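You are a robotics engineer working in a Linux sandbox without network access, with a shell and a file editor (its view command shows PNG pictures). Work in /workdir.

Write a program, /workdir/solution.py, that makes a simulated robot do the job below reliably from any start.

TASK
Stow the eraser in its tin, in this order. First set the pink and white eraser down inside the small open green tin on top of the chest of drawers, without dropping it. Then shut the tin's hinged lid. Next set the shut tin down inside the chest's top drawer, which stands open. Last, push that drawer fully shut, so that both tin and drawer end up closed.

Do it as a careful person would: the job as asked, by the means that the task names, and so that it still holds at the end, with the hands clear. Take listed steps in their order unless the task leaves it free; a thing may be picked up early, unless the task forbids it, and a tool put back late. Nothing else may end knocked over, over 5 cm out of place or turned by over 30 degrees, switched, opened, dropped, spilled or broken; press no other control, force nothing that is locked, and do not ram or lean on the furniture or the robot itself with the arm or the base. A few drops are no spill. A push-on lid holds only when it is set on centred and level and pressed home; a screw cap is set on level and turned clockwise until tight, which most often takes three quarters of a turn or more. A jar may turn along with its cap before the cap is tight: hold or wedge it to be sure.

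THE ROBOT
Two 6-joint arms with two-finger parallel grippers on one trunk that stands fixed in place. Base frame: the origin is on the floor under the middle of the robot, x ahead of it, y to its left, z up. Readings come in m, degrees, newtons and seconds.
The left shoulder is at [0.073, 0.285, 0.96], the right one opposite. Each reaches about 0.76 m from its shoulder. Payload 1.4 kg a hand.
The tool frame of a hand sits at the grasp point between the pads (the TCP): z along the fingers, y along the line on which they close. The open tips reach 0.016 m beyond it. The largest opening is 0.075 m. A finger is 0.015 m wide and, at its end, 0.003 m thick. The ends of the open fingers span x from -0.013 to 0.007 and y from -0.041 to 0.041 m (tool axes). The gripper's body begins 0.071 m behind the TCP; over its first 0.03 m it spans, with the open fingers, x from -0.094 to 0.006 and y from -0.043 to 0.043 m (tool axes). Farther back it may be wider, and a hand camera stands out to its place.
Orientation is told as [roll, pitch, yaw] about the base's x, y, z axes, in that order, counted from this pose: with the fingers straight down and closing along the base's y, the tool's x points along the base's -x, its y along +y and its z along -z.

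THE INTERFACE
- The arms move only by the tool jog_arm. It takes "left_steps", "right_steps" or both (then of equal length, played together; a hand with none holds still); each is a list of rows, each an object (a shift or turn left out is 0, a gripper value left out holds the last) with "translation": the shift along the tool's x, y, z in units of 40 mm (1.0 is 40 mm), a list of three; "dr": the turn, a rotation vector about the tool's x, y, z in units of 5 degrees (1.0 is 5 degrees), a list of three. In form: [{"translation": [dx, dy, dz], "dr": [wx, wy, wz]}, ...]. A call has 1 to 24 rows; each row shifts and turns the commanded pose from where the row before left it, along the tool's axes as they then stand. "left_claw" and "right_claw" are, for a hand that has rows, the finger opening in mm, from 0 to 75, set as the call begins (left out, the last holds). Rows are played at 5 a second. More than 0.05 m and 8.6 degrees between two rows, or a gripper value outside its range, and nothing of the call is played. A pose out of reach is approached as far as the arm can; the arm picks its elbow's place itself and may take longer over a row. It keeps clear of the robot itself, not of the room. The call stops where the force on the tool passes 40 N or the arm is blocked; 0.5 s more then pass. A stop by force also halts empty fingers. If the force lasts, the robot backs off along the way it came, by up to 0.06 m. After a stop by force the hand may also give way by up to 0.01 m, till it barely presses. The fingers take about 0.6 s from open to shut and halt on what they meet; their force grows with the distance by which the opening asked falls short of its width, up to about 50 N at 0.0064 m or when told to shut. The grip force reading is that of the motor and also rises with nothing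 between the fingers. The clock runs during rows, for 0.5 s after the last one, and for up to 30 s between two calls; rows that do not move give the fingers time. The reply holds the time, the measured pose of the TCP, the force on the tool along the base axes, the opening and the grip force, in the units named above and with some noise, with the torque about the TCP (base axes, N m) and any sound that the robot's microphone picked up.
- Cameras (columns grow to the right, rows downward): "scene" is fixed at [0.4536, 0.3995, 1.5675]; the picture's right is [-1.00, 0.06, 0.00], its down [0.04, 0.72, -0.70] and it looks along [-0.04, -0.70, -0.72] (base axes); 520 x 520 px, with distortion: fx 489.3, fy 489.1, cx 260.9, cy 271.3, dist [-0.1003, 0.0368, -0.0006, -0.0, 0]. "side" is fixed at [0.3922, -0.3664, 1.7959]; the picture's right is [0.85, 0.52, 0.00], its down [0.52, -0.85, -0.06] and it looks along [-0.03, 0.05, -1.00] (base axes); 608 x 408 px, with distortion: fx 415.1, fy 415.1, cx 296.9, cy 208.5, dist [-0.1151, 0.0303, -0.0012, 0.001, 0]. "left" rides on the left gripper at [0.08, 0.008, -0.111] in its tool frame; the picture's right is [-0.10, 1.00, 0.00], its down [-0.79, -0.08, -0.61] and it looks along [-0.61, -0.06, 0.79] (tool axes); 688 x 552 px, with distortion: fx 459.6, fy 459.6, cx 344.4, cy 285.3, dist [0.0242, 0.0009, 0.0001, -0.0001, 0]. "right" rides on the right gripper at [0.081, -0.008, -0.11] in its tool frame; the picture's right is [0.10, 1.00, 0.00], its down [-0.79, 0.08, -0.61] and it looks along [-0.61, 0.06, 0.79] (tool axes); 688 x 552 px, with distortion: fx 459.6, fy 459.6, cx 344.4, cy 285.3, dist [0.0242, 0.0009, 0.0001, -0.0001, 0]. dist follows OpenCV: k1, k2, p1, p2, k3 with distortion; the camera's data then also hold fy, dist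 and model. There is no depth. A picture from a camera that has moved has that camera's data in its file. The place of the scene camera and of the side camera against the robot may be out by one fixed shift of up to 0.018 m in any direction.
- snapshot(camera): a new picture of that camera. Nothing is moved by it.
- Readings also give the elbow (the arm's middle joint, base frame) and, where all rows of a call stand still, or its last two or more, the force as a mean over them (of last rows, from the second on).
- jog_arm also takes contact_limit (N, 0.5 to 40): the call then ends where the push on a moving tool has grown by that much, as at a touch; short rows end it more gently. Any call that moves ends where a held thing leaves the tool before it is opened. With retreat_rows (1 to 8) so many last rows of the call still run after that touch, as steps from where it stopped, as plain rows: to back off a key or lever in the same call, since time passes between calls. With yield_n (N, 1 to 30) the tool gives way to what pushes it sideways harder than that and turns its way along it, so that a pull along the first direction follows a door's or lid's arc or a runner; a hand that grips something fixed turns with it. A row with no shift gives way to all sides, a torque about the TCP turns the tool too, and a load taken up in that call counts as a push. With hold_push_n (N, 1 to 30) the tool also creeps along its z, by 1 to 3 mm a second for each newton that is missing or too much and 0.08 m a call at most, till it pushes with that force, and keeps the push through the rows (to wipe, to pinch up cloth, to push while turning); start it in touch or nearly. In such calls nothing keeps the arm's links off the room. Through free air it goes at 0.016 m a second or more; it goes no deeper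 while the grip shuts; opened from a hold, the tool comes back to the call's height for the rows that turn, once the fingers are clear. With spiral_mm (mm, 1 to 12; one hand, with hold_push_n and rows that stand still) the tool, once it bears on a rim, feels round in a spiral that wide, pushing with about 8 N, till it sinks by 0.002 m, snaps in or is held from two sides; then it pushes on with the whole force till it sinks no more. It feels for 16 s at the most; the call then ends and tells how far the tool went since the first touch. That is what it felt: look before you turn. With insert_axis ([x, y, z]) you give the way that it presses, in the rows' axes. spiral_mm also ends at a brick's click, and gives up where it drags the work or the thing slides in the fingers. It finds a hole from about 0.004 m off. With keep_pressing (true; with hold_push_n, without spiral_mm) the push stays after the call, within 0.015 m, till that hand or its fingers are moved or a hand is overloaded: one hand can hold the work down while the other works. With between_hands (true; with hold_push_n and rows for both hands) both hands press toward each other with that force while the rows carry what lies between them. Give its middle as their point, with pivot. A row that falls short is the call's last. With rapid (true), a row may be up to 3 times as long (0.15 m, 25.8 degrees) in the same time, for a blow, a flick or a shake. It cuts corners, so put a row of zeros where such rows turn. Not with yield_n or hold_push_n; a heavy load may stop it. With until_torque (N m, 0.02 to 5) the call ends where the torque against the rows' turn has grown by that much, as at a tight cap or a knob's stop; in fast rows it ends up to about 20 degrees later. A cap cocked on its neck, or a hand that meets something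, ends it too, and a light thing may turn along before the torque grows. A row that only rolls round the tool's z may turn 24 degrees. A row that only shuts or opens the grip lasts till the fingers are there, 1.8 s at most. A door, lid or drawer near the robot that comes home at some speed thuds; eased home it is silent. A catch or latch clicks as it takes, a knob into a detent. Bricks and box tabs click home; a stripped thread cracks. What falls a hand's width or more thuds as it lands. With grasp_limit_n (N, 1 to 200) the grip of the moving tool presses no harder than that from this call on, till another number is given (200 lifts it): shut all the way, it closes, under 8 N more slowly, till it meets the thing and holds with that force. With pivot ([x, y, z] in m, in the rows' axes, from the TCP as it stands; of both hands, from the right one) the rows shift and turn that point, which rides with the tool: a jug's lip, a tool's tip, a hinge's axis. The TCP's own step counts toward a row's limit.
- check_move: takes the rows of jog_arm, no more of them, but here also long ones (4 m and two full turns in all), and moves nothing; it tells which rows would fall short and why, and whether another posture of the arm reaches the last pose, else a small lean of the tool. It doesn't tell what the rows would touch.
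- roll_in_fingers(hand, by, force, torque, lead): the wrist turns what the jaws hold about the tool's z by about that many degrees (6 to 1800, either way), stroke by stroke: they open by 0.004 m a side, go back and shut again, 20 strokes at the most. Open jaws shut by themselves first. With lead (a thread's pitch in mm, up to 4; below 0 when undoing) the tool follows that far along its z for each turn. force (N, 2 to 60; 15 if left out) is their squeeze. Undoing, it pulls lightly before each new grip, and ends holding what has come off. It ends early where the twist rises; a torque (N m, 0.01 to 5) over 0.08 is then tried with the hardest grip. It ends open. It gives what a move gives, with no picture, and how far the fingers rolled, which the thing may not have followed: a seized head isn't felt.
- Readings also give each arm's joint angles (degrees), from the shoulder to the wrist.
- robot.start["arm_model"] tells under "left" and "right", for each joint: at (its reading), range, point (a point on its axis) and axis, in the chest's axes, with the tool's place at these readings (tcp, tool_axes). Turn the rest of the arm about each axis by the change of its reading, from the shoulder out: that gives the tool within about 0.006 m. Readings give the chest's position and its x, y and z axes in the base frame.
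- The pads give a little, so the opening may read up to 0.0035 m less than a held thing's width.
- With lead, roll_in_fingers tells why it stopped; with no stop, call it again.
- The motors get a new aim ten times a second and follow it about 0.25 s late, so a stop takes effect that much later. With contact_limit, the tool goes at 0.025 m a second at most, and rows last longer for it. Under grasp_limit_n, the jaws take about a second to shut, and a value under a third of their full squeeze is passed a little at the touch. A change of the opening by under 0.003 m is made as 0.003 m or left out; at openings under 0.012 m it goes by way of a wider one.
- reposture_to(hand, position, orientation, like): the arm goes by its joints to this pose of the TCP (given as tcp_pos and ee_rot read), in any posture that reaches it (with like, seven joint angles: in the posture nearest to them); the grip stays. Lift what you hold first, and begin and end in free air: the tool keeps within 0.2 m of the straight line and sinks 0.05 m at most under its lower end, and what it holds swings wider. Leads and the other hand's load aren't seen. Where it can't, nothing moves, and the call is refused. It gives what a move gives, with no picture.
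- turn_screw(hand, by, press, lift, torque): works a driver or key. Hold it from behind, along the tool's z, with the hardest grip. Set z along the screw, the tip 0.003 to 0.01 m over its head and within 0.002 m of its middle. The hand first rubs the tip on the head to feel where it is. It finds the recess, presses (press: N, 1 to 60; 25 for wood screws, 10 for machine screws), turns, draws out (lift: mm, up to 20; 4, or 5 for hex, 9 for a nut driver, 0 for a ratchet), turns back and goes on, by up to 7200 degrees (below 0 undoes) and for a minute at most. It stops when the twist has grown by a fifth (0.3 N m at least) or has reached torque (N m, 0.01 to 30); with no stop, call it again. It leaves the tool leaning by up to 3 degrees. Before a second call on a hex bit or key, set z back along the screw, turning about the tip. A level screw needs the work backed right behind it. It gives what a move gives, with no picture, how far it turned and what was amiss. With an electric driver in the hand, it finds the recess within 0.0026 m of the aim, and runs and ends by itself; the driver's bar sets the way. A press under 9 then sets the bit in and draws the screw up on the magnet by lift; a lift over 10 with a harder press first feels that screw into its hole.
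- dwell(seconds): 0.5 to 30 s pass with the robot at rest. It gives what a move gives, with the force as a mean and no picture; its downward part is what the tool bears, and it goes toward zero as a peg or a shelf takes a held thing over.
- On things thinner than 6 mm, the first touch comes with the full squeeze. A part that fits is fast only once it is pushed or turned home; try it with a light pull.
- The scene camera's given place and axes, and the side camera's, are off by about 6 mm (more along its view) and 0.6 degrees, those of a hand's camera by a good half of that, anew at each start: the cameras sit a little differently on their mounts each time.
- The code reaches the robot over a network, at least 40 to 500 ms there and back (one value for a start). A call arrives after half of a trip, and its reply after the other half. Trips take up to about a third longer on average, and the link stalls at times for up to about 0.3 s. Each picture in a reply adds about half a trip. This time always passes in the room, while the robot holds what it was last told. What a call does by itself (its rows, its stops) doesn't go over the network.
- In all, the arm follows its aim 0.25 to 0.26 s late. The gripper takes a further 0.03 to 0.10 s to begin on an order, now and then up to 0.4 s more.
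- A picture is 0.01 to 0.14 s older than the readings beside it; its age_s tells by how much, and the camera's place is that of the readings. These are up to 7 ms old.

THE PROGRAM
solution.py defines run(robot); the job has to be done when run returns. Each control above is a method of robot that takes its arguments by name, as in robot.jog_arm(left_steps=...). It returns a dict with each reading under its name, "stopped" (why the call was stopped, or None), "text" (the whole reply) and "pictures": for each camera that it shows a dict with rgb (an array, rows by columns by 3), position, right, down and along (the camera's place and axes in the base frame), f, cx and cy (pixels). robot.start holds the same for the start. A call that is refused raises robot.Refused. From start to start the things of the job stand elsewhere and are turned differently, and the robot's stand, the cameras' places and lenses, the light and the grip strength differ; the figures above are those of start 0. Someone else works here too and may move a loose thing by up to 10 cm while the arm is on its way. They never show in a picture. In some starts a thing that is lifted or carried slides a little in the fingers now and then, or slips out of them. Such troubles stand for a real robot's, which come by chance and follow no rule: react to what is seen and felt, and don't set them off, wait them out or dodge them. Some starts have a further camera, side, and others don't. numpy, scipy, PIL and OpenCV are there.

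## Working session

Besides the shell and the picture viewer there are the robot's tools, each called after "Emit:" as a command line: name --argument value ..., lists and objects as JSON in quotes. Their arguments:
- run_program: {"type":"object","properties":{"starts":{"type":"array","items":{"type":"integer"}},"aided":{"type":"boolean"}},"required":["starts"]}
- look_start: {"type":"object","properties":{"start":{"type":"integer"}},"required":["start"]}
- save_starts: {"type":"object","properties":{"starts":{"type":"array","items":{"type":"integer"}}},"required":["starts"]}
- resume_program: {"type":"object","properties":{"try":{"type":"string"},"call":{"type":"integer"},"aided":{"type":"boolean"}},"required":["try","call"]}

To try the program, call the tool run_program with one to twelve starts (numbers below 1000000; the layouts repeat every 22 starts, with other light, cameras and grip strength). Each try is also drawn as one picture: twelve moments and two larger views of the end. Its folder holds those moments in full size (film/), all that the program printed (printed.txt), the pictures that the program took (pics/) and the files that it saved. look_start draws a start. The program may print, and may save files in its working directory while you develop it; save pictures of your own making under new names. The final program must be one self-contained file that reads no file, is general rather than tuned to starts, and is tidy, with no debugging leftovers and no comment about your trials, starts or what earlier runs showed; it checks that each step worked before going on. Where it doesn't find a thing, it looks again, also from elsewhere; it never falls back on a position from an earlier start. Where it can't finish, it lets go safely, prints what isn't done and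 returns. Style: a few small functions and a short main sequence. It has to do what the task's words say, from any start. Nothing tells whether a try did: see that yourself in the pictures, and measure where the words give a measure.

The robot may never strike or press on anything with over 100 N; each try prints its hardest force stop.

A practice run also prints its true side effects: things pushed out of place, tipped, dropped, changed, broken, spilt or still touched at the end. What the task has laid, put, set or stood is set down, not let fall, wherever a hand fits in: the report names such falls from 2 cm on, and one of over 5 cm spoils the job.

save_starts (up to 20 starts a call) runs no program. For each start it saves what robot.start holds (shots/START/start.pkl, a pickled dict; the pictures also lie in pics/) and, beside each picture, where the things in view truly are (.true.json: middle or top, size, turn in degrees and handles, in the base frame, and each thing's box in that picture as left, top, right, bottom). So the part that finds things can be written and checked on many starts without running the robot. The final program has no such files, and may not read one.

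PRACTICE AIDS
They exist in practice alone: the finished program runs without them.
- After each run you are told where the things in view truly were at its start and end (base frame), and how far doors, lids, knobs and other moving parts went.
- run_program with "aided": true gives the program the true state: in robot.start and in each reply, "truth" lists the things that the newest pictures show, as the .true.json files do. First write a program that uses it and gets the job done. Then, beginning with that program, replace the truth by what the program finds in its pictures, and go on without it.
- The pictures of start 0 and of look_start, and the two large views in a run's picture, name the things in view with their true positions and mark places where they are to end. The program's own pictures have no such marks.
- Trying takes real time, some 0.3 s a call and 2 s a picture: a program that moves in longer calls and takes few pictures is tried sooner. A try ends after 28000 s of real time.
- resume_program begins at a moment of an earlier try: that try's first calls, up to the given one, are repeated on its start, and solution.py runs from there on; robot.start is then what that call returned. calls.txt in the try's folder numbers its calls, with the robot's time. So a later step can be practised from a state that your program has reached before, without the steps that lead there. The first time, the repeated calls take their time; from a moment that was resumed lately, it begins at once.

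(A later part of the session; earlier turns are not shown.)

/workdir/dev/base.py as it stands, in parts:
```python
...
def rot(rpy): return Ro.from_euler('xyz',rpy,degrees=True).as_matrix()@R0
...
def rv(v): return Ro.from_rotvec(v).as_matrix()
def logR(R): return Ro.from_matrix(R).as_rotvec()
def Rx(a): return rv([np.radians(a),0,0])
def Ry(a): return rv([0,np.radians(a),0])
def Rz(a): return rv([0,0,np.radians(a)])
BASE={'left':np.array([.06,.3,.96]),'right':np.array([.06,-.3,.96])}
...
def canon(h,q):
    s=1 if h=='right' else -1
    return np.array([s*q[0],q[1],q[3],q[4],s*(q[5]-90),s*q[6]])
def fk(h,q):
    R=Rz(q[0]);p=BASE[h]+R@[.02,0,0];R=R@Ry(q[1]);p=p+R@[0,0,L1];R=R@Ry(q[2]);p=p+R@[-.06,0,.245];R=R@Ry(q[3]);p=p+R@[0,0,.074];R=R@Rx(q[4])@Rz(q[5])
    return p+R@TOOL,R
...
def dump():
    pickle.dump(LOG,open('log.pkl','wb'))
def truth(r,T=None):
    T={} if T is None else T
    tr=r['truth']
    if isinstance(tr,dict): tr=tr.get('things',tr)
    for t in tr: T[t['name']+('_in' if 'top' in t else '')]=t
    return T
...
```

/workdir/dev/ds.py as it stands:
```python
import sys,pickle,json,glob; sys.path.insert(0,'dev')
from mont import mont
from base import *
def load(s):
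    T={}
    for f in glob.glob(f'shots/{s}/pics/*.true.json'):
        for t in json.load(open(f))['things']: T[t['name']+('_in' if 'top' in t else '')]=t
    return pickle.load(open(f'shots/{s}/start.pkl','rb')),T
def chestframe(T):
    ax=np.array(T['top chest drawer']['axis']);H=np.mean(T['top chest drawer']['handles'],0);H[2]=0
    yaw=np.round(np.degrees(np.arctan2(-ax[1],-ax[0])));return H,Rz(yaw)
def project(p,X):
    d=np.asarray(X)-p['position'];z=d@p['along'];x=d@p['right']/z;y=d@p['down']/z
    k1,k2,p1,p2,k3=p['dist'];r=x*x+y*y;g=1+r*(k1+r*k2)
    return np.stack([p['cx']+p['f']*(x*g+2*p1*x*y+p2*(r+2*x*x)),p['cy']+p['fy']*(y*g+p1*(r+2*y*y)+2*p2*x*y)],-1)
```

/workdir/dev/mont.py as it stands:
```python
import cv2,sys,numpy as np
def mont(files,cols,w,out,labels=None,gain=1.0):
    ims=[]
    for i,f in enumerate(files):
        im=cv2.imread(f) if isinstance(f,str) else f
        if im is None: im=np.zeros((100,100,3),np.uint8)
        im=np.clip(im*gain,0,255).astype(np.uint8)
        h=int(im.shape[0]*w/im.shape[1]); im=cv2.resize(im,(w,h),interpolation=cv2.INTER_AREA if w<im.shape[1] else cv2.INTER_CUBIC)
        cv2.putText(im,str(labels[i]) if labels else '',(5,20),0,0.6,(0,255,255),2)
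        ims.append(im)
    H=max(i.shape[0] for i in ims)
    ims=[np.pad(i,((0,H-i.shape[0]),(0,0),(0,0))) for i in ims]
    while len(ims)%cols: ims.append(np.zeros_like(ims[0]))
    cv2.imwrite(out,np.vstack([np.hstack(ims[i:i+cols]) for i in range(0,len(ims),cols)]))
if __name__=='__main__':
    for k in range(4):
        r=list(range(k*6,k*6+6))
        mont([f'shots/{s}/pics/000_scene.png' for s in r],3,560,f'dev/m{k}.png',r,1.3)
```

View /workdir/dev/m0.png

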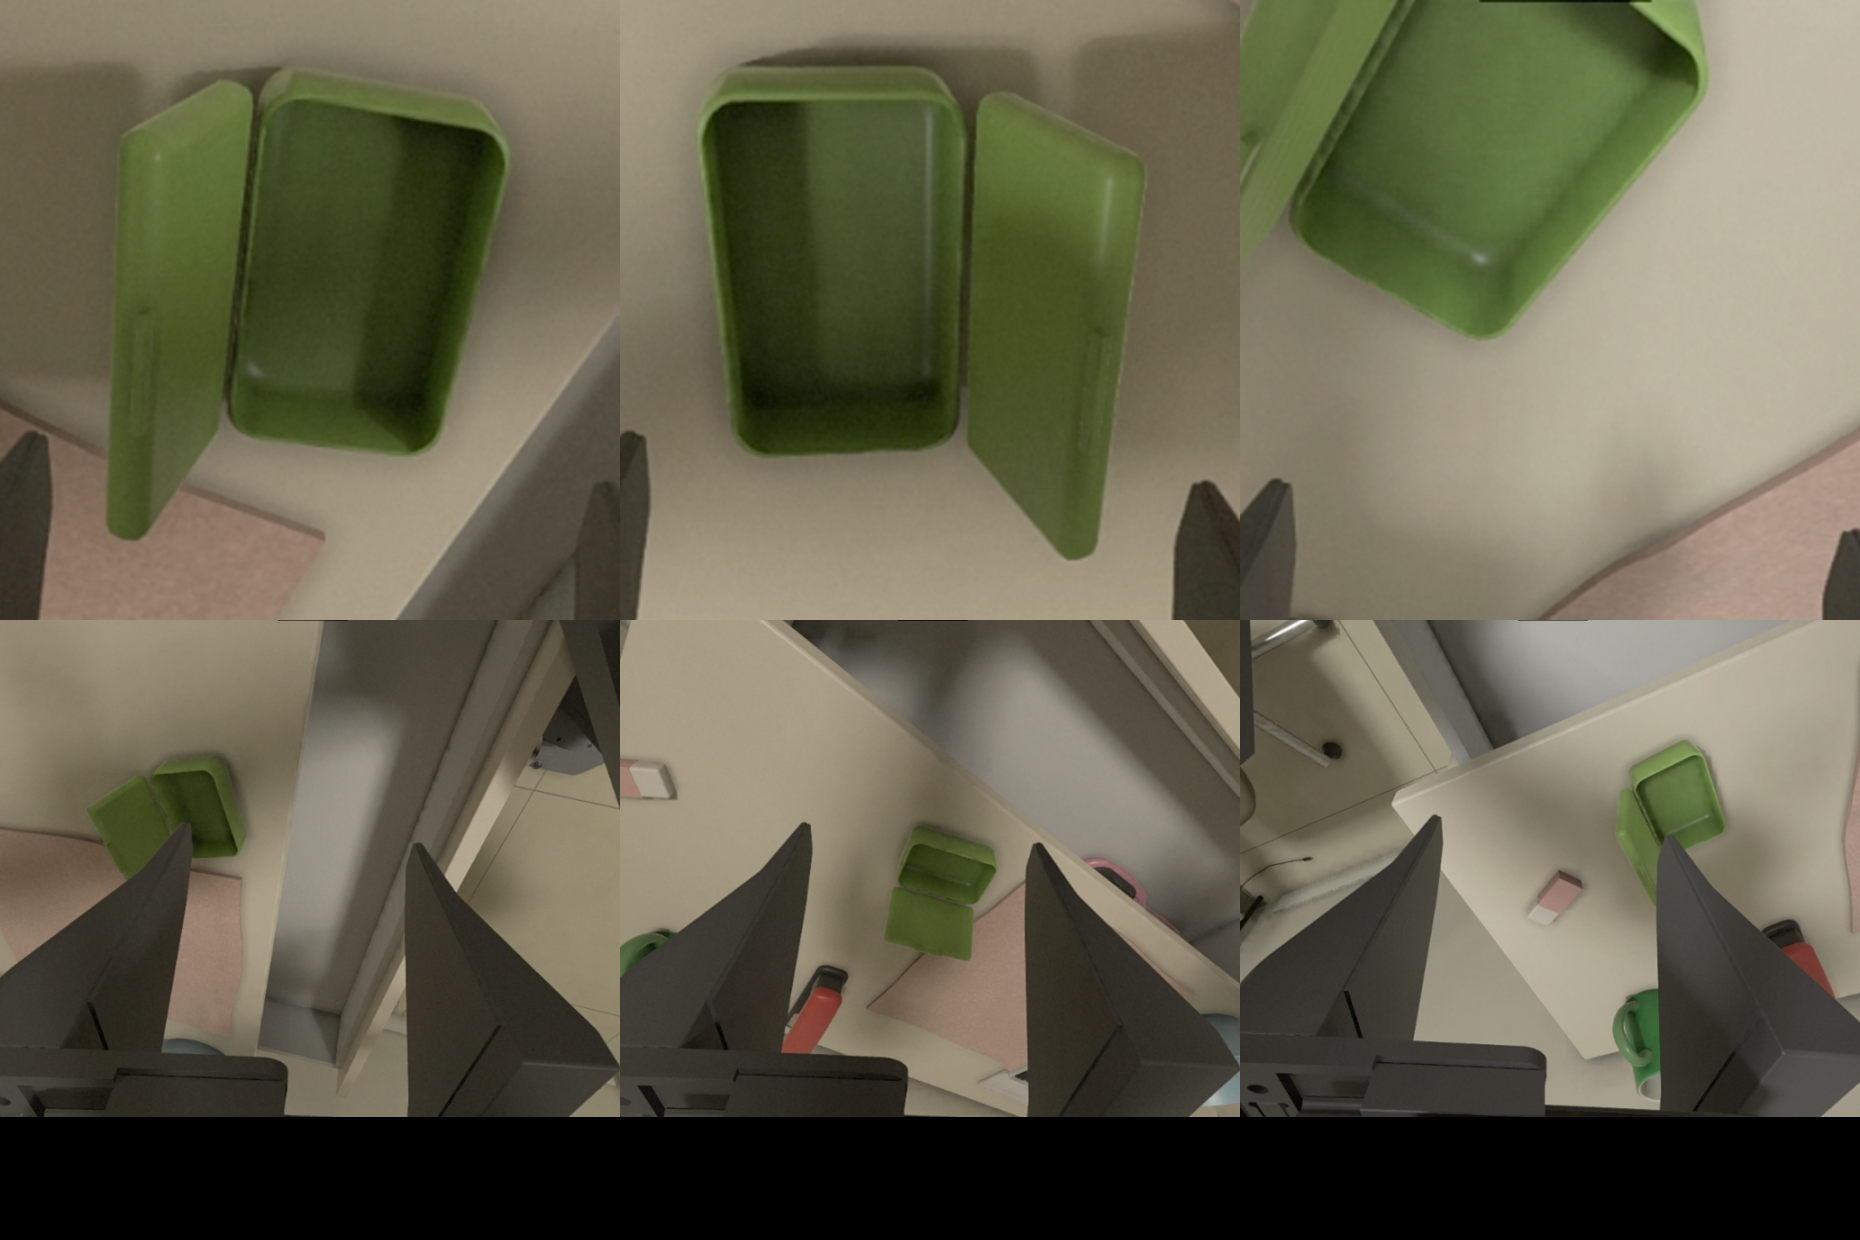

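```bash
cd /workdir; cat > dev/fit.py <<'E'
from ds import *
from scipy.optimize import least_squares
def rbox(lo,hi,r,rb,rt,n=5):
    lo=np.array(lo);hi=np.array(hi);out=[]
    a=np.linspace(0,np.pi/2,n)
    lev=[(lo[2]+rb*(1-np.cos(t)),rb*(1-np.sin(t))) for t in np.linspace(0,np.pi/2,4)]+[(hi[2]-rt*(1-np.cos(t)),rt*(1-np.sin(t))) for t in np.linspace(0,np.pi/2,4)]
    for z,ins in lev:
        for sx in(0,1):
            for sy in(0,1):
                cx=(hi[0]-r) if sx else lo[0]+r;cy=(hi[1]-r) if sy else lo[1]+r
                out.append(np.c_[cx+(2*sx-1)*(r-ins)*np.cos(a),cy+(2*sy-1)*(r-ins)*np.sin(a),np.full(n,z)])
    return np.vstack(out)
SH=dict(r=.007,rb=.004,g=.001,t=.007,lr=.003,ll=.0375,lw=.025,lc=.004,bl=.0375,bw=.025,px0=-.0275,px1=.008,pw=.012,ph=.012,
        uf=.18,zl=.78,vr=-.4,vl=.4,ub=.63,p0=.02,p1=.04,pz=.77,pv=.39,w1=.054,wz=.745,wv=.3435,bh=.026)
def tin_parts(S,ang=105):
    body=rbox([-S['bl'],-S['bw'],0],[S['bl'],S['bw'],S['bh']],S['r'],S['rb'],.0005)
    lid=rbox([-S['ll'],-.025-S['lw'],S['g']],[S['ll'],-.025+S['lw'],S['g']+S['t']],S['lc'],S['lr'],S['lr'])@Rx(-ang).T+[0,.025,.026]
    return [body,lid]
def box(lo,hi): return np.array([[x,y,z] for x in(lo[0],hi[0]) for y in(lo[1],hi[1]) for z in(lo[2],hi[2])])
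def er_parts(S): return [box([S['px0'],-S['pw'],0],[S['px1'],S['pw'],S['ph']])]
def pose(x,y,yaw,z=.8): return Rz(yaw),np.array([x,y,z])
def moved(p,d):
    R=rv(d[3:]);q=dict(p);q['position']=p['position']+d[:3]
    for k in('right','down','along'):q[k]=R@p[k]
    return q
def chroma(rgb):
    f=rgb.astype(np.float32)+4;return np.log(f[...,0]/f[...,1]),np.log(f[...,2]/f[...,1])
def soft(x,a,b): return np.clip((x-a)/(b-a),0,1)
def prep(p):
    p=dict(p);im=cv2.GaussianBlur(p['rgb'].astype(np.float32),(0,0),.8);p['im']=im
    a,b=chroma(cv2.GaussianBlur(im,(0,0),1.));lum=im.mean(-1)
    m=(lum>np.percentile(lum,55))&(np.abs(a-.05)<.16)&(b>-.5)
    h=cv2.GaussianBlur(np.histogram2d(a[m],b[m],60,[[-.3,.3],[-.6,0]])[0],(0,0),1.5);i,j=np.unravel_index(h.argmax(),h.shape)
    a0,b0=-.3+(i+.5)*.01,-.6+(j+.5)*.01;p['wb']=(a0,b0);a=a-a0;b=b-b0
    p['green']=soft(-a-.6*b,.2,.5)*soft(-a,.05,.15)*soft(b-a,.05,-.1);p['pink']=soft(a,.06,.18)*soft(b,-.15,-.05);p['grey']=soft(b-.5*a,.04,.14)
    p['a']=a;p['b']=b
    return p
FM=np.zeros((552,688),np.uint8)
cv2.fillPoly(FM,[np.array([[0,385],[150,270],[215,195],[240,200],[235,300],[210,440],[330,445],[345,470],[345,500],[445,505],[445,290],[455,215],[480,215],[530,290],[688,425],[688,552],[0,552]]),np.array([[295,0],[395,0],[395,10],[295,10]])],1)
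FM=cv2.dilate(FM,np.ones((19,19),np.uint8))
def sil_samples(p,parts,step=4):
    uvs=[project(p,P).astype(np.float32) for P in parts];hulls=[cv2.convexHull(u,returnPoints=False)[:,0] for u in uvs]
    out=[];off=0
    for k,(u,h) in enumerate(zip(uvs,hulls)):
        d=np.roll(u[h],-1,0)-u[h];ln=np.linalg.norm(d,axis=1);cum=np.r_[0,np.cumsum(ln)];s=np.arange(step/2,cum[-1],step)
        e=np.searchsorted(cum,s)-1;t=(s-cum[e])/ln[e];xy=u[h][e]+t[:,None]*d[e];n=np.c_[d[e,1],-d[e,0]]/ln[e,None]
        n*=np.sign(((xy-u.mean(0))*n).sum(1))[:,None]
        ok=np.ones(len(s),bool)
        for k2 in range(len(parts)):
            if k2!=k: ok&=np.array([cv2.pointPolygonTest(uvs[k2][hulls[k2]],tuple(map(float,x)),True)<-5 for x in xy])
        out.append((off+h[e][ok],off+np.roll(h,-1)[e][ok],t[ok],n[ok]));off+=len(u)
    return [np.concatenate(x) for x in zip(*out)]
def search(p,xy,n,rng,cls=None,sign=1,hand=True):
    k=np.arange(-rng-3,rng+4);g=(xy[:,None]+k[None,:,None]*n[:,None]).astype(np.float32);tg=np.c_[-n[:,1],n[:,0]].astype(np.float32)[:,None]
    get=lambda im:sum(cv2.remap(im,g[...,0]+o*tg[...,0],g[...,1]+o*tg[...,1],1,borderMode=cv2.BORDER_REPLICATE) for o in(-1.5,0,1.5))/3
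    P=get(p['im']);G=np.linalg.norm(P[:,4:-2]-P[:,2:-4],axis=-1);sc=G.copy()
    if cls is not None:
        C=get(p[cls].astype(np.float32));sc=sc*soft(sign*(C[:,:-6]-C[:,6:]),.1,.6)
    sc[:,1:-1]*=(G[:,1:-1]>=G[:,:-2])&(G[:,1:-1]>=G[:,2:]);sc[:,[0,-1]]=0
    j=np.clip((np.sqrt(sc)*np.exp(-.5*(k[3:-3]/(1.2*rng))**2)).argmax(1),1,2*rng-1);i=np.arange(len(j))
    a,b,c=G[i,j-1],G[i,j],G[i,j+1];off=j-rng+np.clip(.5*(a-c)/np.minimum(a-2*b+c,-1e-6),-.5,.5);t=xy+off[:,None]*n
    H,W=p['im'].shape[:2];ok=(sc[i,j]>6)&(t[:,0]>4)&(t[:,0]<W-5)&(t[:,1]>4)&(t[:,1]<H-5)&(xy[:,0]>0)&(xy[:,0]<W-1)&(xy[:,1]>0)&(xy[:,1]<H-1)
    if hand: ok&=FM[np.clip(t[:,1].astype(int),0,H-1),np.clip(t[:,0].astype(int),0,W-1)]==0
    return t,ok
def chest_lines(S):
    return np.array([[S['uf'],S['vr'],.8],[S['uf'],S['vl'],.8],[S['uf'],S['vr'],S['zl']],[S['uf'],S['vl'],S['zl']],
      [S['uf'],S['vr'],.8],[S['ub'],S['vr'],.8],
      [S['p0'],-S['pv'],S['pz']],[S['p0'],S['pv'],S['pz']],[S['p1'],-S['pv'],S['pz']],[S['p1'],S['pv'],S['pz']]])
def blob(p,cls,uv,minarea=150):
    n,lab,st,cen=cv2.connectedComponentsWithStats(cv2.morphologyEx((p[cls]>.5).astype(np.uint8),cv2.MORPH_CLOSE,np.ones((9,9),np.uint8)))
    c=[i for i in range(1,n) if st[i,4]>minarea]
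    if not c:return None
    return cen[min(c,key=lambda i:np.linalg.norm(cen[i]-uv))]
class View:
    def __init__(s,p,C): s.p=prep(p);s.d=np.zeros(6);s.C=C
    def geo(s,S,O):
        f=lambda P,T:P@T[0].T+T[1]
        return dict(tin=[f(P,pose(*O[:3])) for P in tin_parts(S)],er=[f(P,pose(*O[3:6])) for P in er_parts(S)],ch=[f(chest_lines(S),(s.C[1],s.C[0]))])
    def match(s,G,rng,use):
        p=moved(s.p,s.d);s.m=[]
        for name,cls in(('tin','green'),('er','pink')):
            V=np.vstack(G[name])
            if name not in use or np.min((V-p['position'])@p['along'])<.05:continue
            i,j,t,n=sil_samples(p,G[name]);X=V[i]+t[:,None]*(V[j]-V[i])
            if len(X)>1500 or len(X)==0:continue
            tg,ok=search(p,project(p,X),n,rng,cls);s.m.append((name,i[ok],j[ok],t[ok],n[ok],tg[ok]))
        if 'ch' in use:
            V=G['ch'][0];cu=(p['position']-s.C[0])@s.C[1]
            for e,cls,sg in((0 if cu[0]>.18 else 1,'grey',1),(2,None,1),(4,None,1),(3,None,1)):
                t=np.linspace(.02,.98,100);X=V[2*e]+t[:,None]*(V[2*e+1]-V[2*e]);ok=(X-p['position'])@p['along']>.08
                ok&=(X-p['position'])@p['along']>.6*np.linalg.norm(X-p['position'],axis=1)
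                if e==2 and cu[1]<-.4:continue
                t=t[ok];X=X[ok]
                if len(t)==0:continue
                xy=project(p,X);d=project(p,X+1e-3*(V[2*e+1]-V[2*e]))-xy;n=np.c_[d[:,1],-d[:,0]]/np.linalg.norm(d,axis=1)[:,None]
                n*=np.sign(((project(p,X+1e-3*s.C[1][:,0])-xy)*n).sum(1)+1e-12)[:,None]
                tg,ok=search(p,xy,n,rng,cls,sg);I=np.full(ok.sum(),2*e);s.m.append(('ch',I,I+1,t[ok],n[ok],tg[ok]))
    def res(s,G,d=None,p=None):
        p=p or moved(s.p,s.d if d is None else d);out=[np.zeros(0)]
        for name,i,j,t,n,tg in s.m:
            V=np.vstack(G[name]);out.append(((project(p,V[i]+t[:,None]*(V[j]-V[i]))-tg)*n).sum(1))
        return np.concatenate(out)
    def solve(s,G,sc):
        f=lambda d:np.r_[s.res(G,d),d[:3]/.01,d[3:]/.05]
        s.d=least_squares(f,s.d,loss='cauchy',f_scale=sc,x_scale=[.001]*3+[.005]*3,max_nfev=15).x
    def draw(s,G):
        im=np.clip(s.p['rgb'][...,::-1]*1.3,0,255).astype(np.uint8).copy();p=moved(s.p,s.d)
        for name,i,j,t,n,tg in s.m:
            V=np.vstack(G[name]);xy=project(p,V[i]+t[:,None]*(V[j]-V[i]))
            for a,b in zip(xy,tg):cv2.line(im,tuple(np.int32(a*16)),tuple(np.int32(b*16)),(0,0,255),1,cv2.LINE_AA,4);cv2.circle(im,tuple(np.int32(a*16)),16,(255,255,0),-1,cv2.LINE_AA,4)
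        return im
def aim(v,G):
    p=v.p;V=np.vstack(G['tin']);m=np.zeros(FM.shape,np.uint8)
    best=None;g=(p['green']*(1-FM)).astype(np.float32)
    for P in G['tin']:cv2.fillConvexPoly(m,cv2.convexHull(np.int32(project(p,P))+100) if 0 else cv2.convexHull(np.int32(project(p,P))),1)
    if m.sum()<500:return
    c=cv2.matchTemplate(np.pad((2*g-1)*(1-FM),70).astype(np.float32),m.astype(np.float32),cv2.TM_CCORR);dy,dx=np.unravel_index(c.argmax(),c.shape)
    v.d[3:]=-(dx-70)/460*p['down']*.9+(dy-70)/460*p['right']*.9
E
cat > dev/gt.py <<'E'
from fit import *
D={}
for s in(0,9,7,3):
    L=pickle.load(open(f'runs/006_start{s}/log.pkl','rb'));T=truth(L[0][3]);C=chestframe(T)
    O=np.array([*T['mint tin']['centre'][:2],T['mint tin']['yaw'],*T['eraser']['centre'][:2],T['eraser']['yaw']]);vs=[]
    for l in L[1:]:
        v=View(l[3]['pictures']['right'],C);v.r=l[2];v.cmd=l[4];G=v.geo(SH,O);aim(v,G)
        for rng,use,sc in((20,['tin'],4),(12,['tin'],2),(8,['tin'],1),(12,['tin','er','ch'],2),(8,['tin','er','ch'],1.5),(5,['tin','er','ch'],1)):
            v.match(G,rng,use);v.solve(G,sc)
        vs.append(v)
    D[s]=(O,vs)
    if s==9: mont([v.draw(G) for v in vs[::2]],3,600,'dev/m0.png',list(range(0,18,2)))
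    for v in vs[:4]: r=v.res(G);print(s,np.round(v.d[:3]*1e3,1),np.round(np.degrees(v.d[3:]),1),len(r),np.median(np.abs(r)).round(2),v.p['wb'])
pickle.dump(D,open('dev/gt.pkl','wb'))
E
time python3 dev/gt.py
```

```text
0 [-9.9 -2.7  4.1] [ 2.9 -4.5 -4.4] 145 0.4 (np.float64(0.05499999999999999), np.float64(-0.235))
0 [-4.6 -2.   2.8] [ 3.6 -1.5 -3.7] 152 0.44 (np.float64(0.05499999999999999), np.float64(-0.235))
0 [ -8.7 -12.9   2.1] [ 4.8 -0.6 -4.1] 165 0.24 (np.float64(0.065), np.float64(-0.235))
0 [-15.1 -16.2  -1.2] [ 5.1 -1.6 -4.7] 186 0.3 (np.float64(0.05499999999999999), np.float64(-0.235))
9 [-0.2  0.3 -1.6] [0.7 2.  0.7] 187 0.41 (np.float64(0.08500000000000002), np.float64(-0.245))
9 [-0.2  5.  -1.8] [-0.5  2.3 -0. ] 207 0.46 (np.float64(0.09500000000000003), np.float64(-0.245))
9 [ 0.4  2.3 -3.8] [-0.3  2.8 -0.2] 220 0.55 (np.float64(0.09500000000000003), np.float64(-0.245))
9 [ 1.1  0.9 -9.1] [-0.7  2.6  0.2] 195 0.6 (np.float64(0.09500000000000003), np.float64(-0.235))
7 [4.9 2.5 7. ] [ 0.8  3.4 -3.9] 207 0.4 (np.float64(0.03500000000000003), np.float64(-0.235))
7 [ 0.8 -0.5  1.3] [ 1.5  3.3 -3.9] 221 0.35 (np.float64(0.03500000000000003), np.float64(-0.245))
7 [-2.8 -6.4 -2.8] [ 1.3  2.4 -4. ] 257 0.47 (np.float64(0.03500000000000003), np.float64(-0.245))
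7 [ -5.1 -28.5 -10.2] [ 6.1  2.4 -4.9] 223 0.63 (np.float64(0.03500000000000003), np.float64(-0.235))
3 [-0.7  9.  -2.9] [-2.2 -1.8 -1.4] 140 0.34 (np.float64(0.05499999999999999), np.float64(-0.18499999999999994))
3 [ 4.7 -3.8 -0.4] [ 1.4 -0.  -1.2] 135 0.64 (np.float64(0.05499999999999999), np.float64(-0.175))
3 [4.6 3.6 2.1] [-0.6  0.5 -0.5] 220 0.8 (np.float64(0.07500000000000001), np.float64(-0.245))
3 [-6.2  5.  -3.8] [-0.4 -1.7 -1.4] 215 0.57 (np.float64(0.05499999999999999), np.float64(-0.175))
real	1m13.613s
user	0m22.807s
sys	0m50.684s
```

View /workdir/dev/m0.png

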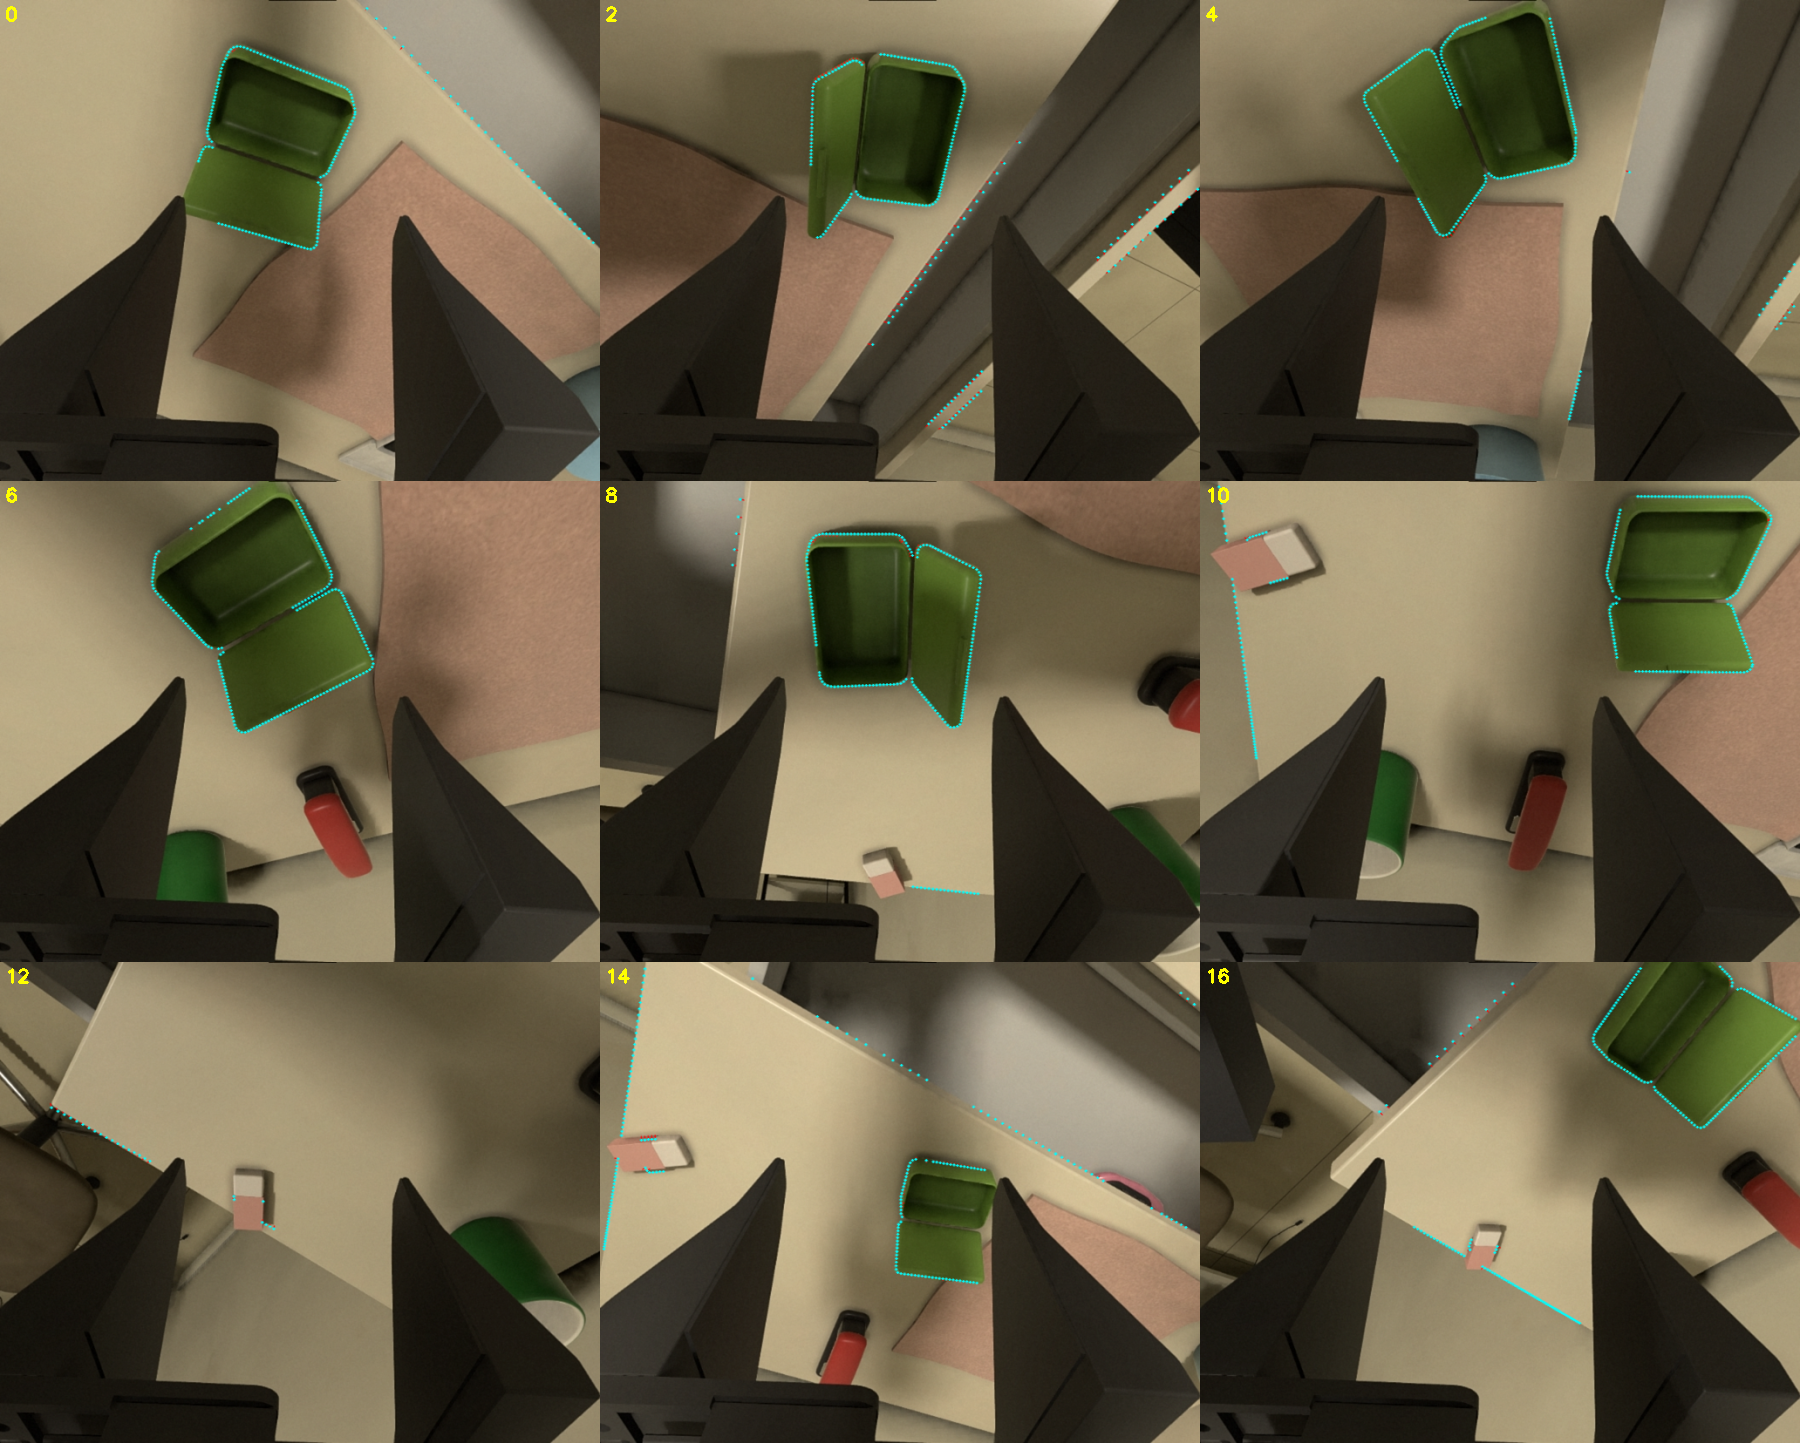

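```bash
cd /workdir; sed -i 's/px0=-.0275,px1=.008/px0=-.008,px1=.0275/' dev/fit.py; cat >> dev/fit.py <<'E'
def twists(h,q):
    R=Rz(q[0]);P=[BASE[h]];A=[np.array([0,0,1.])];p=BASE[h]+R@[.02,0,0]
    for k,off in((1,[0,0,L1]),(2,[-.06,0,.245]),(3,[0,0,.074])):
        P.append(p);A.append(R[:,1]);R=R@Ry(q[k]);p=p+R@off
    P+=[p,p];A.append(R[:,0]);R=R@Rx(q[4]);A.append(R[:,2]);return np.array(P),np.array(A)
def gtorque(h,q):
    P,A=twists(h,q);tcp,R=fk(h,q)
    ms=[(1,1.4,(P[1]+P[2])/2),(2,1.0,(P[2]+P[3])/2),(3,.45,P[4]),(5,.75,P[4]+R[:,2]*.055)]
    return np.array([sum(np.cross(c-P[j],[0,0,-9.81*m])@A[j] for k,m,c in ms if k>=j) for j in range(6)])
def model_d(v,dq,mount):
    q=canon('right',v.r['right_joint angles']);P,A=twists('right',q);c=v.p['position'];R=np.eye(3);x=c.copy()
    M=np.c_[v.p['right'],v.p['down'],v.p['along']];x=x+M@mount[:3];R=rv(M@mount[3:])
    for j in range(5,-1,-1):
        Q=rv(A[j]*dq[j]);x=Q@(x-P[j])+P[j];R=Q@R
    return np.r_[x-c,logR(R)]
E
cat > dev/gt2.py <<'E'
from fit import *
import scipy.sparse as sp, scipy.sparse.linalg as sl
D=pickle.load(open('dev/gt.pkl','rb'))
keys=['r','rb','g','t','lr','ll','lw','lc','bl','bw','px0','px1','pw','ph','uf','zl','vr','p0','p1','pz']
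S=dict(SH);st={s:dict(O=D[s][0].astype(float),O0=D[s][0].astype(float),k=np.zeros(12)) for s in D};comp=np.zeros(6)
views=[(s,v) for s in D for v in D[s][1]];ns=len(keys);N=ns+6+18*len(D)+6*len(views);sidx={s:ns+6+18*i for i,s in enumerate(D)}
for s,v in views:v.tau=gtorque('right',canon('right',v.r['right_joint angles']))
SV=np.r_[[.002]*3,[np.radians(.6)]*3]
for it,rng in enumerate([6,6,10,8,6,5,4,4,4]):
    Hm=np.zeros((N,N));g=np.zeros(N);allr=[]
    def add(idx,J,r):
        Hm[np.ix_(idx,idx)]+=J.T@J;g[idx]+=J.T@r
    GG={}
    for s in D:
        v=D[s][1][0];O=st[s]['O'];GG[s]=[v.geo(S,O)]+[v.geo({**S,k:S[k]+1e-5},O) for k in keys]+[v.geo(S,O+1e-5*e) for e in np.eye(6)]
        add(np.arange(6)+sidx[s],np.diag(1/np.array([.0003,.0003,.3]*2)),(O-st[s]['O0'])/np.array([.0003,.0003,.3]*2))
        w=1/np.r_[[.08]*6,[.003]*3,[.007]*3];add(np.arange(6,18)+sidx[s],np.diag(w),st[s]['k']*w)
    add(np.arange(ns),np.eye(ns)/.005,np.array([S[k]-SH[k] for k in keys])/.005);add(ns+np.arange(6),np.eye(6)/.03,comp/.03)
    for n,(s,v) in enumerate(views):
        G=GG[s];k=st[s]['k'];f=lambda k,c:model_d(v,k[:6]+c*v.tau,k[6:]);m=f(k,comp)
        if it==2:v.d=m.copy()
        v.match(G[0],rng,['tin','er','ch']);p=moved(v.p,v.d);r=v.res(G[0],p=p);vi=ns+6+18*len(D)+6*n+np.arange(6)
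        J=np.array([v.res(x,p=p)-r for x in G[1:]]+[v.res(G[0],v.d+1e-5*e)-r for e in np.eye(6)]).T/1e-5
        w=1/np.sqrt(1+(r/(.7 if it>4 else 1.5))**2)/1.2;add(np.r_[np.arange(ns),sidx[s]+np.arange(6),vi],J*w[:,None],r*w);allr.append(r)
        Jm=np.array([f(k,comp+1e-5*e)-m for e in np.eye(6)]+[f(k+1e-5*e,comp)-m for e in np.eye(12)]).T/1e-5
        e=(v.d-m)/SV;w=1/np.sqrt(1+(e@e)/12);add(np.r_[ns+np.arange(6),sidx[s]+6+np.arange(12),vi],w*np.c_[-Jm,np.eye(6)]/SV[:,None],w*e);v.mod=m
    x=-np.linalg.solve(Hm,g)
    for i,k in enumerate(keys):S[k]+=x[i]
    comp+=x[ns:ns+6]
    for s in D:st[s]['O']+=x[sidx[s]:sidx[s]+6];st[s]['k']+=x[sidx[s]+6:sidx[s]+18]
    for n,(s,v) in enumerate(views):v.d=v.d+x[ns+6+18*len(D)+6*n:][:6]
    print(it,np.median(np.abs(np.concatenate(allr))).round(3),end='; ')
print({k:round(float(S[k])*1e3,1) for k in keys});print('comp deg/Nm',np.degrees(comp),views[0][1].tau)
for s in D:
    k=st[s]['k'];print(s,'dq',np.degrees(k[:6]).round(2),'mount',(k[6:9]*1e3).round(1),np.degrees(k[9:]).round(2))
    e=np.array([v.d-v.mod for v in D[s][1]]);print('  resid',(e[:,:3].std(0)*1e3).round(1),np.degrees(e[:,3:].std(0)).round(2))
for s in (0,7):
  for v in D[s][1]:
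    tcp=np.array(v.r['right_tcp_pos']);dt=rv(v.d[3:])@(tcp-v.p['position'])+v.p['position']+v.d[:3]-tcp;e=v.d-v.mod
    print(s,(dt*1e3).round(0),np.degrees(v.d[3:]).round(1),'res',(e[:3]*1e3).round(1),np.degrees(e[3:]).round(1),[len(m[1]) for m in v.m])
pickle.dump((D,S,st,comp),open('dev/gt2.pkl','wb'))
E
export OMP_NUM_THREADS=1 OPENBLAS_NUM_THREADS=1; time python3 dev/gt2.py
```

```text
0 0.411; 1 0.274; 2 1.965; 3 0.37; 4 0.247; 5 0.228; 6 0.202; 7 0.193; 8 0.19; {'r': 7.6, 'rb': 4.0, 'g': 0.5, 't': 7.8, 'lr': 3.0, 'll': 37.2, 'lw': 24.9, 'lc': 3.5, 'bl': 36.9, 'bw': 24.5, 'px0': -7.9, 'px1': 27.9, 'pw': 12.1, 'ph': 12.6, 'uf': 182.4, 'zl': 780.7, 'vr': -399.1, 'p0': 25.0, 'p1': 41.9, 'pz': 775.6}
comp deg/Nm [ 0.      0.0032  0.3143 -0.4354  0.1449  0.    ] [ 0.     10.2521  4.2147  0.0934 -0.      0.    ]
0 dq [-1.2  -0.16 -1.74  0.25 -1.95  3.08] mount [-0.7  1.9 -1. ] [-0.44  0.05  0.11]
  resid [1.1 1.  0.9] [0.3  0.24 0.18]
9 dq [ 0.86  2.53 -3.27  2.43  0.63  0.5 ] mount [ 1.8 -2.7  3.2] [-0.08  0.29  0.14]
  resid [1.1 1.7 3. ] [0.23 0.28 0.19]
7 dq [-1.01  2.38 -4.86  3.28 -1.73  3.27] mount [-1.1  3.1 -1. ] [ 0.08 -0.22 -0.09]
  resid [0.6 1.  1.2] [0.18 0.17 0.22]
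3 dq [-0.16 -1.43  1.41 -3.08  0.21  1.02] mount [-1.   1.9  3.1] [-0.18  0.06  0.1 ]
  resid [0.9 0.8 1.8] [0.17 0.23 0.22]
0 [ 2. -2.  7.] [ 1.6 -2.  -4. ] res [0.2 0.8 0.7] [-0.2 -0.4  0.2] [143, 0, 0]
0 [-0. -1.  4.] [ 2.8 -1.7 -3.8] res [-0.1  0.3  0.3] [ 0.3  0.1 -0.1] [154, 0, 0]
0 [-3. -2.  5.] [ 2.9 -1.2 -4.2] res [-1.6 -2.   0.2] [ 0.4 -0.  -0.1] [165, 0, 0, 0, 0]
0 [-4. -1.  4.] [ 2.7 -1.  -4.1] res [-0.7 -0.1 -0.4] [ 0.4 -0.1  0.1] [172, 0, 0, 1, 1]
0 [0. 1. 4.] [ 2.8 -1.  -3.7] res [1.7 1.2 1. ] [0.3 0.5 0.2] [161, 0, 0, 0, 0]
0 [ 2. -2.  6.] [ 2.3 -2.1 -3.7] res [-0.   1.4  0.2] [ 0.2 -0.3  0. ] [129, 0, 0]
0 [ 3. -5.  7.] [ 1.8 -1.2 -3.8] res [ 2.3 -0.3  1.4] [0.3 0.3 0.4] [159, 36, 14]
0 [ 0. -6.  7.] [ 1.7 -1.4 -3.9] res [ 0.   0.7 -0.2] [0.  0.2 0.1] [146, 13, 0, 40]
0 [-1. -7.  6.] [ 1.4 -1.3 -3.9] res [-0.5  0.3 -1.7] [-0.2  0.   0.1] [146, 33, 0, 37, 0, 0]
0 [-0. -5.  7.] [ 2.1 -1.9 -4. ] res [-0.3 -0.1  0.7] [ 0.1  0.  -0.4] [107, 33, 15]
0 [ 1. -2.  5.] [ 2.  -2.6 -3.6] res [-0.2 -0.1 -1. ] [ 0.2 -0.4  0.1] [112, 21, 44]
0 [-0. -1.  3.] [ 1.9 -1.7 -4.3] res [ 1.  -0.2 -1.4] [-0.1 -0.1 -0.1] [89, 0, 0, 0, 0, 0]
0 [ 1. -6.  6.] [ 1.2 -2.  -3.8] res [ 0.5  0.  -0.4] [ 0.1 -0.2  0.3] [0, 30, 0, 63]
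0 [-0. -4.  5.] [ 2.  -2.5 -4. ] res [-0.9 -1.1 -0.9] [ 0.1 -0.4 -0.1] [120, 10, 45]
0 [ 3. -1.  5.] [ 1.3 -1.6 -4.3] res [-0.3 -1.7 -0.2] [-0.4 -0.1 -0. ] [63, 11, 43, 63, 0, 0]
0 [-2.  1.  4.] [ 1.9 -1.2 -4.2] res [-2.2 -0.8  1.2] [-0.7 -0.3 -0.1] [69, 0, 51, 45, 32]
0 [ 1. -4.  7.] [ 1.6 -1.8 -3.8] res [-1.3 -2.1 -0.6] [-0.2 -0.1 -0. ] [62, 29, 13, 70, 0, 0]
0 [2. 1. 6.] [ 1.9 -1.6 -4.1] res [-1.4 -1.   1.3] [-0.3 -0.1 -0.1] [36, 40, 43, 10, 6, 0]
7 [ 0. -4.  1.] [ 1.7  2.6 -4.1] res [ 0.4 -1.1  1.5] [-0.   0.  -0.1] [165, 57, 19, 13]
7 [-1. -2. -3.] [ 1.4  2.6 -4.2] res [-0.5  0.4 -0.8] [-0.4  0.2 -0.3] [172, 71, 39, 0, 0, 0]
7 [-2. -4. -2.] [ 1.4  2.4 -4.4] res [ 0.8 -2.   0. ] [ 0.1  0.1 -0.2] [182, 0, 41, 23, 20]
7 [-3. -2. -3.] [ 1.3  2.5 -4.3] res [ 0.5 -0.  -1.5] [0.1 0.2 0.1] [149, 0, 21, 37, 36]
7 [-2. -1. -2.] [ 1.1  2.2 -4.3] res [0.1 1.6 0.8] [-0.3 -0.2 -0.1] [186, 36, 1, 0, 0]
7 [-0. -2.  2.] [ 1.7  2.7 -3.8] res [ 1.7 -0.2  3.1] [0.1 0.2 0.3] [150, 18, 0, 25]
7 [ 1. -3. -0.] [ 1.9  2.8 -3.8] res [-0.1  1.  -1. ] [-0.2  0.2  0.1] [151, 44, 11, 72, 0]
7 [ 2. -5.  1.] [ 1.7  2.6 -4. ] res [0.2 0.5 0.4] [-0.2  0.1  0.1] [154, 30, 4, 39, 13, 0]
7 [ 1. -5.  0.] [ 2.   2.8 -4. ] res [-0.5  0.4 -0.9] [-0.   0.3  0.1] [159, 16, 9, 26, 18, 16]
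7 [ 1. -5.  1.] [ 1.8  2.6 -4.3] res [ 0.3 -0.7  0.4] [-0.2  0.  -0.2] [155, 45, 11, 48]
7 [-1. -1. -1.] [ 2.8  2.2 -3.4] res [0.5 1.2 1.1] [ 0.3 -0.   0.2] [73, 57, 0, 43]
7 [-3. -2. -4.] [ 2.2  2.1 -4.1] res [-0.3  0.5  0.4] [-0.  -0.  -0.3] [124, 25, 8, 0, 0, 0]
7 [-1. -4. -1.] [ 2.7  2.1 -3.4] res [0.1 1.2 1. ] [ 0.1 -0.1  0.4] [23, 47, 5, 50, 0, 0]
7 [-3. -3. -3.] [ 2.6  2.1 -3.9] res [ 0.6 -0.3  0.3] [ 0.2 -0.  -0.1] [145, 56, 0, 47]
7 [ 3. -2.  3.] [ 1.6  1.9 -4.4] res [ 1.4 -0.5 -0.4] [-0.  -0.5 -0.1] [96, 21, 38, 27, 0, 0]
7 [-1. -2.  0.] [ 1.2  2.2 -4.5] res [ 0.1 -1.9 -0.9] [-0.  -0.  -0.2] [97, 45, 65, 0, 25, 28]
7 [ 2. -3.  3.] [ 2.   2.2 -3.9] res [0.2 0.  0.6] [ 0.1 -0.1  0.3] [97, 0, 12, 32, 16, 15]
7 [ 1. -1. -0.] [ 1.7  2.4 -4.3] res [ 0.1  0.1 -1.9] [-0.2  0.1 -0.3] [106, 8, 37, 43, 0, 0]
real	0m54.485s
user	0m30.649s
sys	0m23.191s
```

```bash
cd /workdir; cat > dev/fing.py <<'E'
from fit import *
L=pickle.load(open('runs/005_start0/log.pkl','rb'))
def plane(p,tcp,R,axis,val,a,b,res=.00025):
    A,B=np.meshgrid(np.arange(a[0],a[1],res),np.arange(b[0],b[1],res))
    X=np.stack([A*0+val,A,B] if axis=='x' else [A,A*0+val,B],-1)@R.T+tcp;uv=project(p,X).astype(np.float32)
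    im=cv2.remap(p['rgb'],uv[...,0],uv[...,1],cv2.INTER_CUBIC)[...,::-1];im=(255*(im/255.)**.55).astype(np.uint8).copy()
    for k in np.arange(np.ceil(a[0]*100),a[1]*100,1):
        x=int((k/100-a[0])/res);cv2.line(im,(x,0),(x,2000),(0,200,200) if k else (0,0,255),1) if k%(1 if res<.0003 else 2)==0 else 0;cv2.putText(im,'%d'%k,(x+2,12),0,.35,(0,0,255))
    for k in np.arange(np.ceil(b[0]*100),b[1]*100,1):
        y=int((k/100-b[0])/res);cv2.line(im,(0,y),(2000,y),(0,200,200) if k else (0,0,255),1) if k%(1 if res<.0003 else 2)==0 else 0;cv2.putText(im,'%d'%k,(2,y-2),0,.35,(0,0,255))
    return im
o=[]
l=L[11];r=l[2];o.append(plane(l[3]['pictures']['right'],np.array(r['right_tcp_pos']),rot(r['right_ee_rot']),'x',.006,(-.075,.075),(-.08,.025),.0002))
cv2.imwrite('dev/m0.png',o[0])
o=[]
for i,ax,val,a in((2,'y',0,(-.15,.11)),(5,'x',-.06,(-.1,.1)),(10,'x',0,(-.1,.1))):
    l=L[i];r=l[2];o.append(plane(l[3]['pictures']['left'],np.array(r['right_tcp_pos']),rot(r['right_ee_rot']),ax,val,a,(-.26,.05),.0004))
cv2.imwrite('dev/m1.png',np.hstack(o))
for s in (0,5,9):
    d,T=load(s)
    for h in('left','right'):
        p=d['pictures'][h];R=rot(d[h+'_ee_rot']);print(h,R.T@(p['position']-d[h+'_tcp_pos']),R.T@p['right'],R.T@p['along'])
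E
export OMP_NUM_THREADS=1 OPENBLAS_NUM_THREADS=1; python3 dev/fing.py
```

```text
left [ 0.0795  0.0076 -0.1103] [-0.0972  0.9953  0.0006] [-0.6084 -0.06    0.7914]
right [ 0.0811 -0.008  -0.1113] [0.0988 0.9951 0.001 ] [-0.6092  0.0597  0.7908]
left [ 0.0802  0.0087 -0.1105] [-0.0986  0.9951 -0.0007] [-0.6084 -0.0596  0.7914]
right [ 0.0804 -0.008  -0.1117] [0.0974 0.9952 0.    ] [-0.6082  0.0595  0.7916]
left [ 0.0807  0.0067 -0.1107] [-0.0964  0.9953  0.0001] [-0.6105 -0.0592  0.7899]
right [ 0.0804 -0.0075 -0.1118] [ 0.0975  0.9952 -0.0001] [-0.6101  0.0598  0.7901]
```

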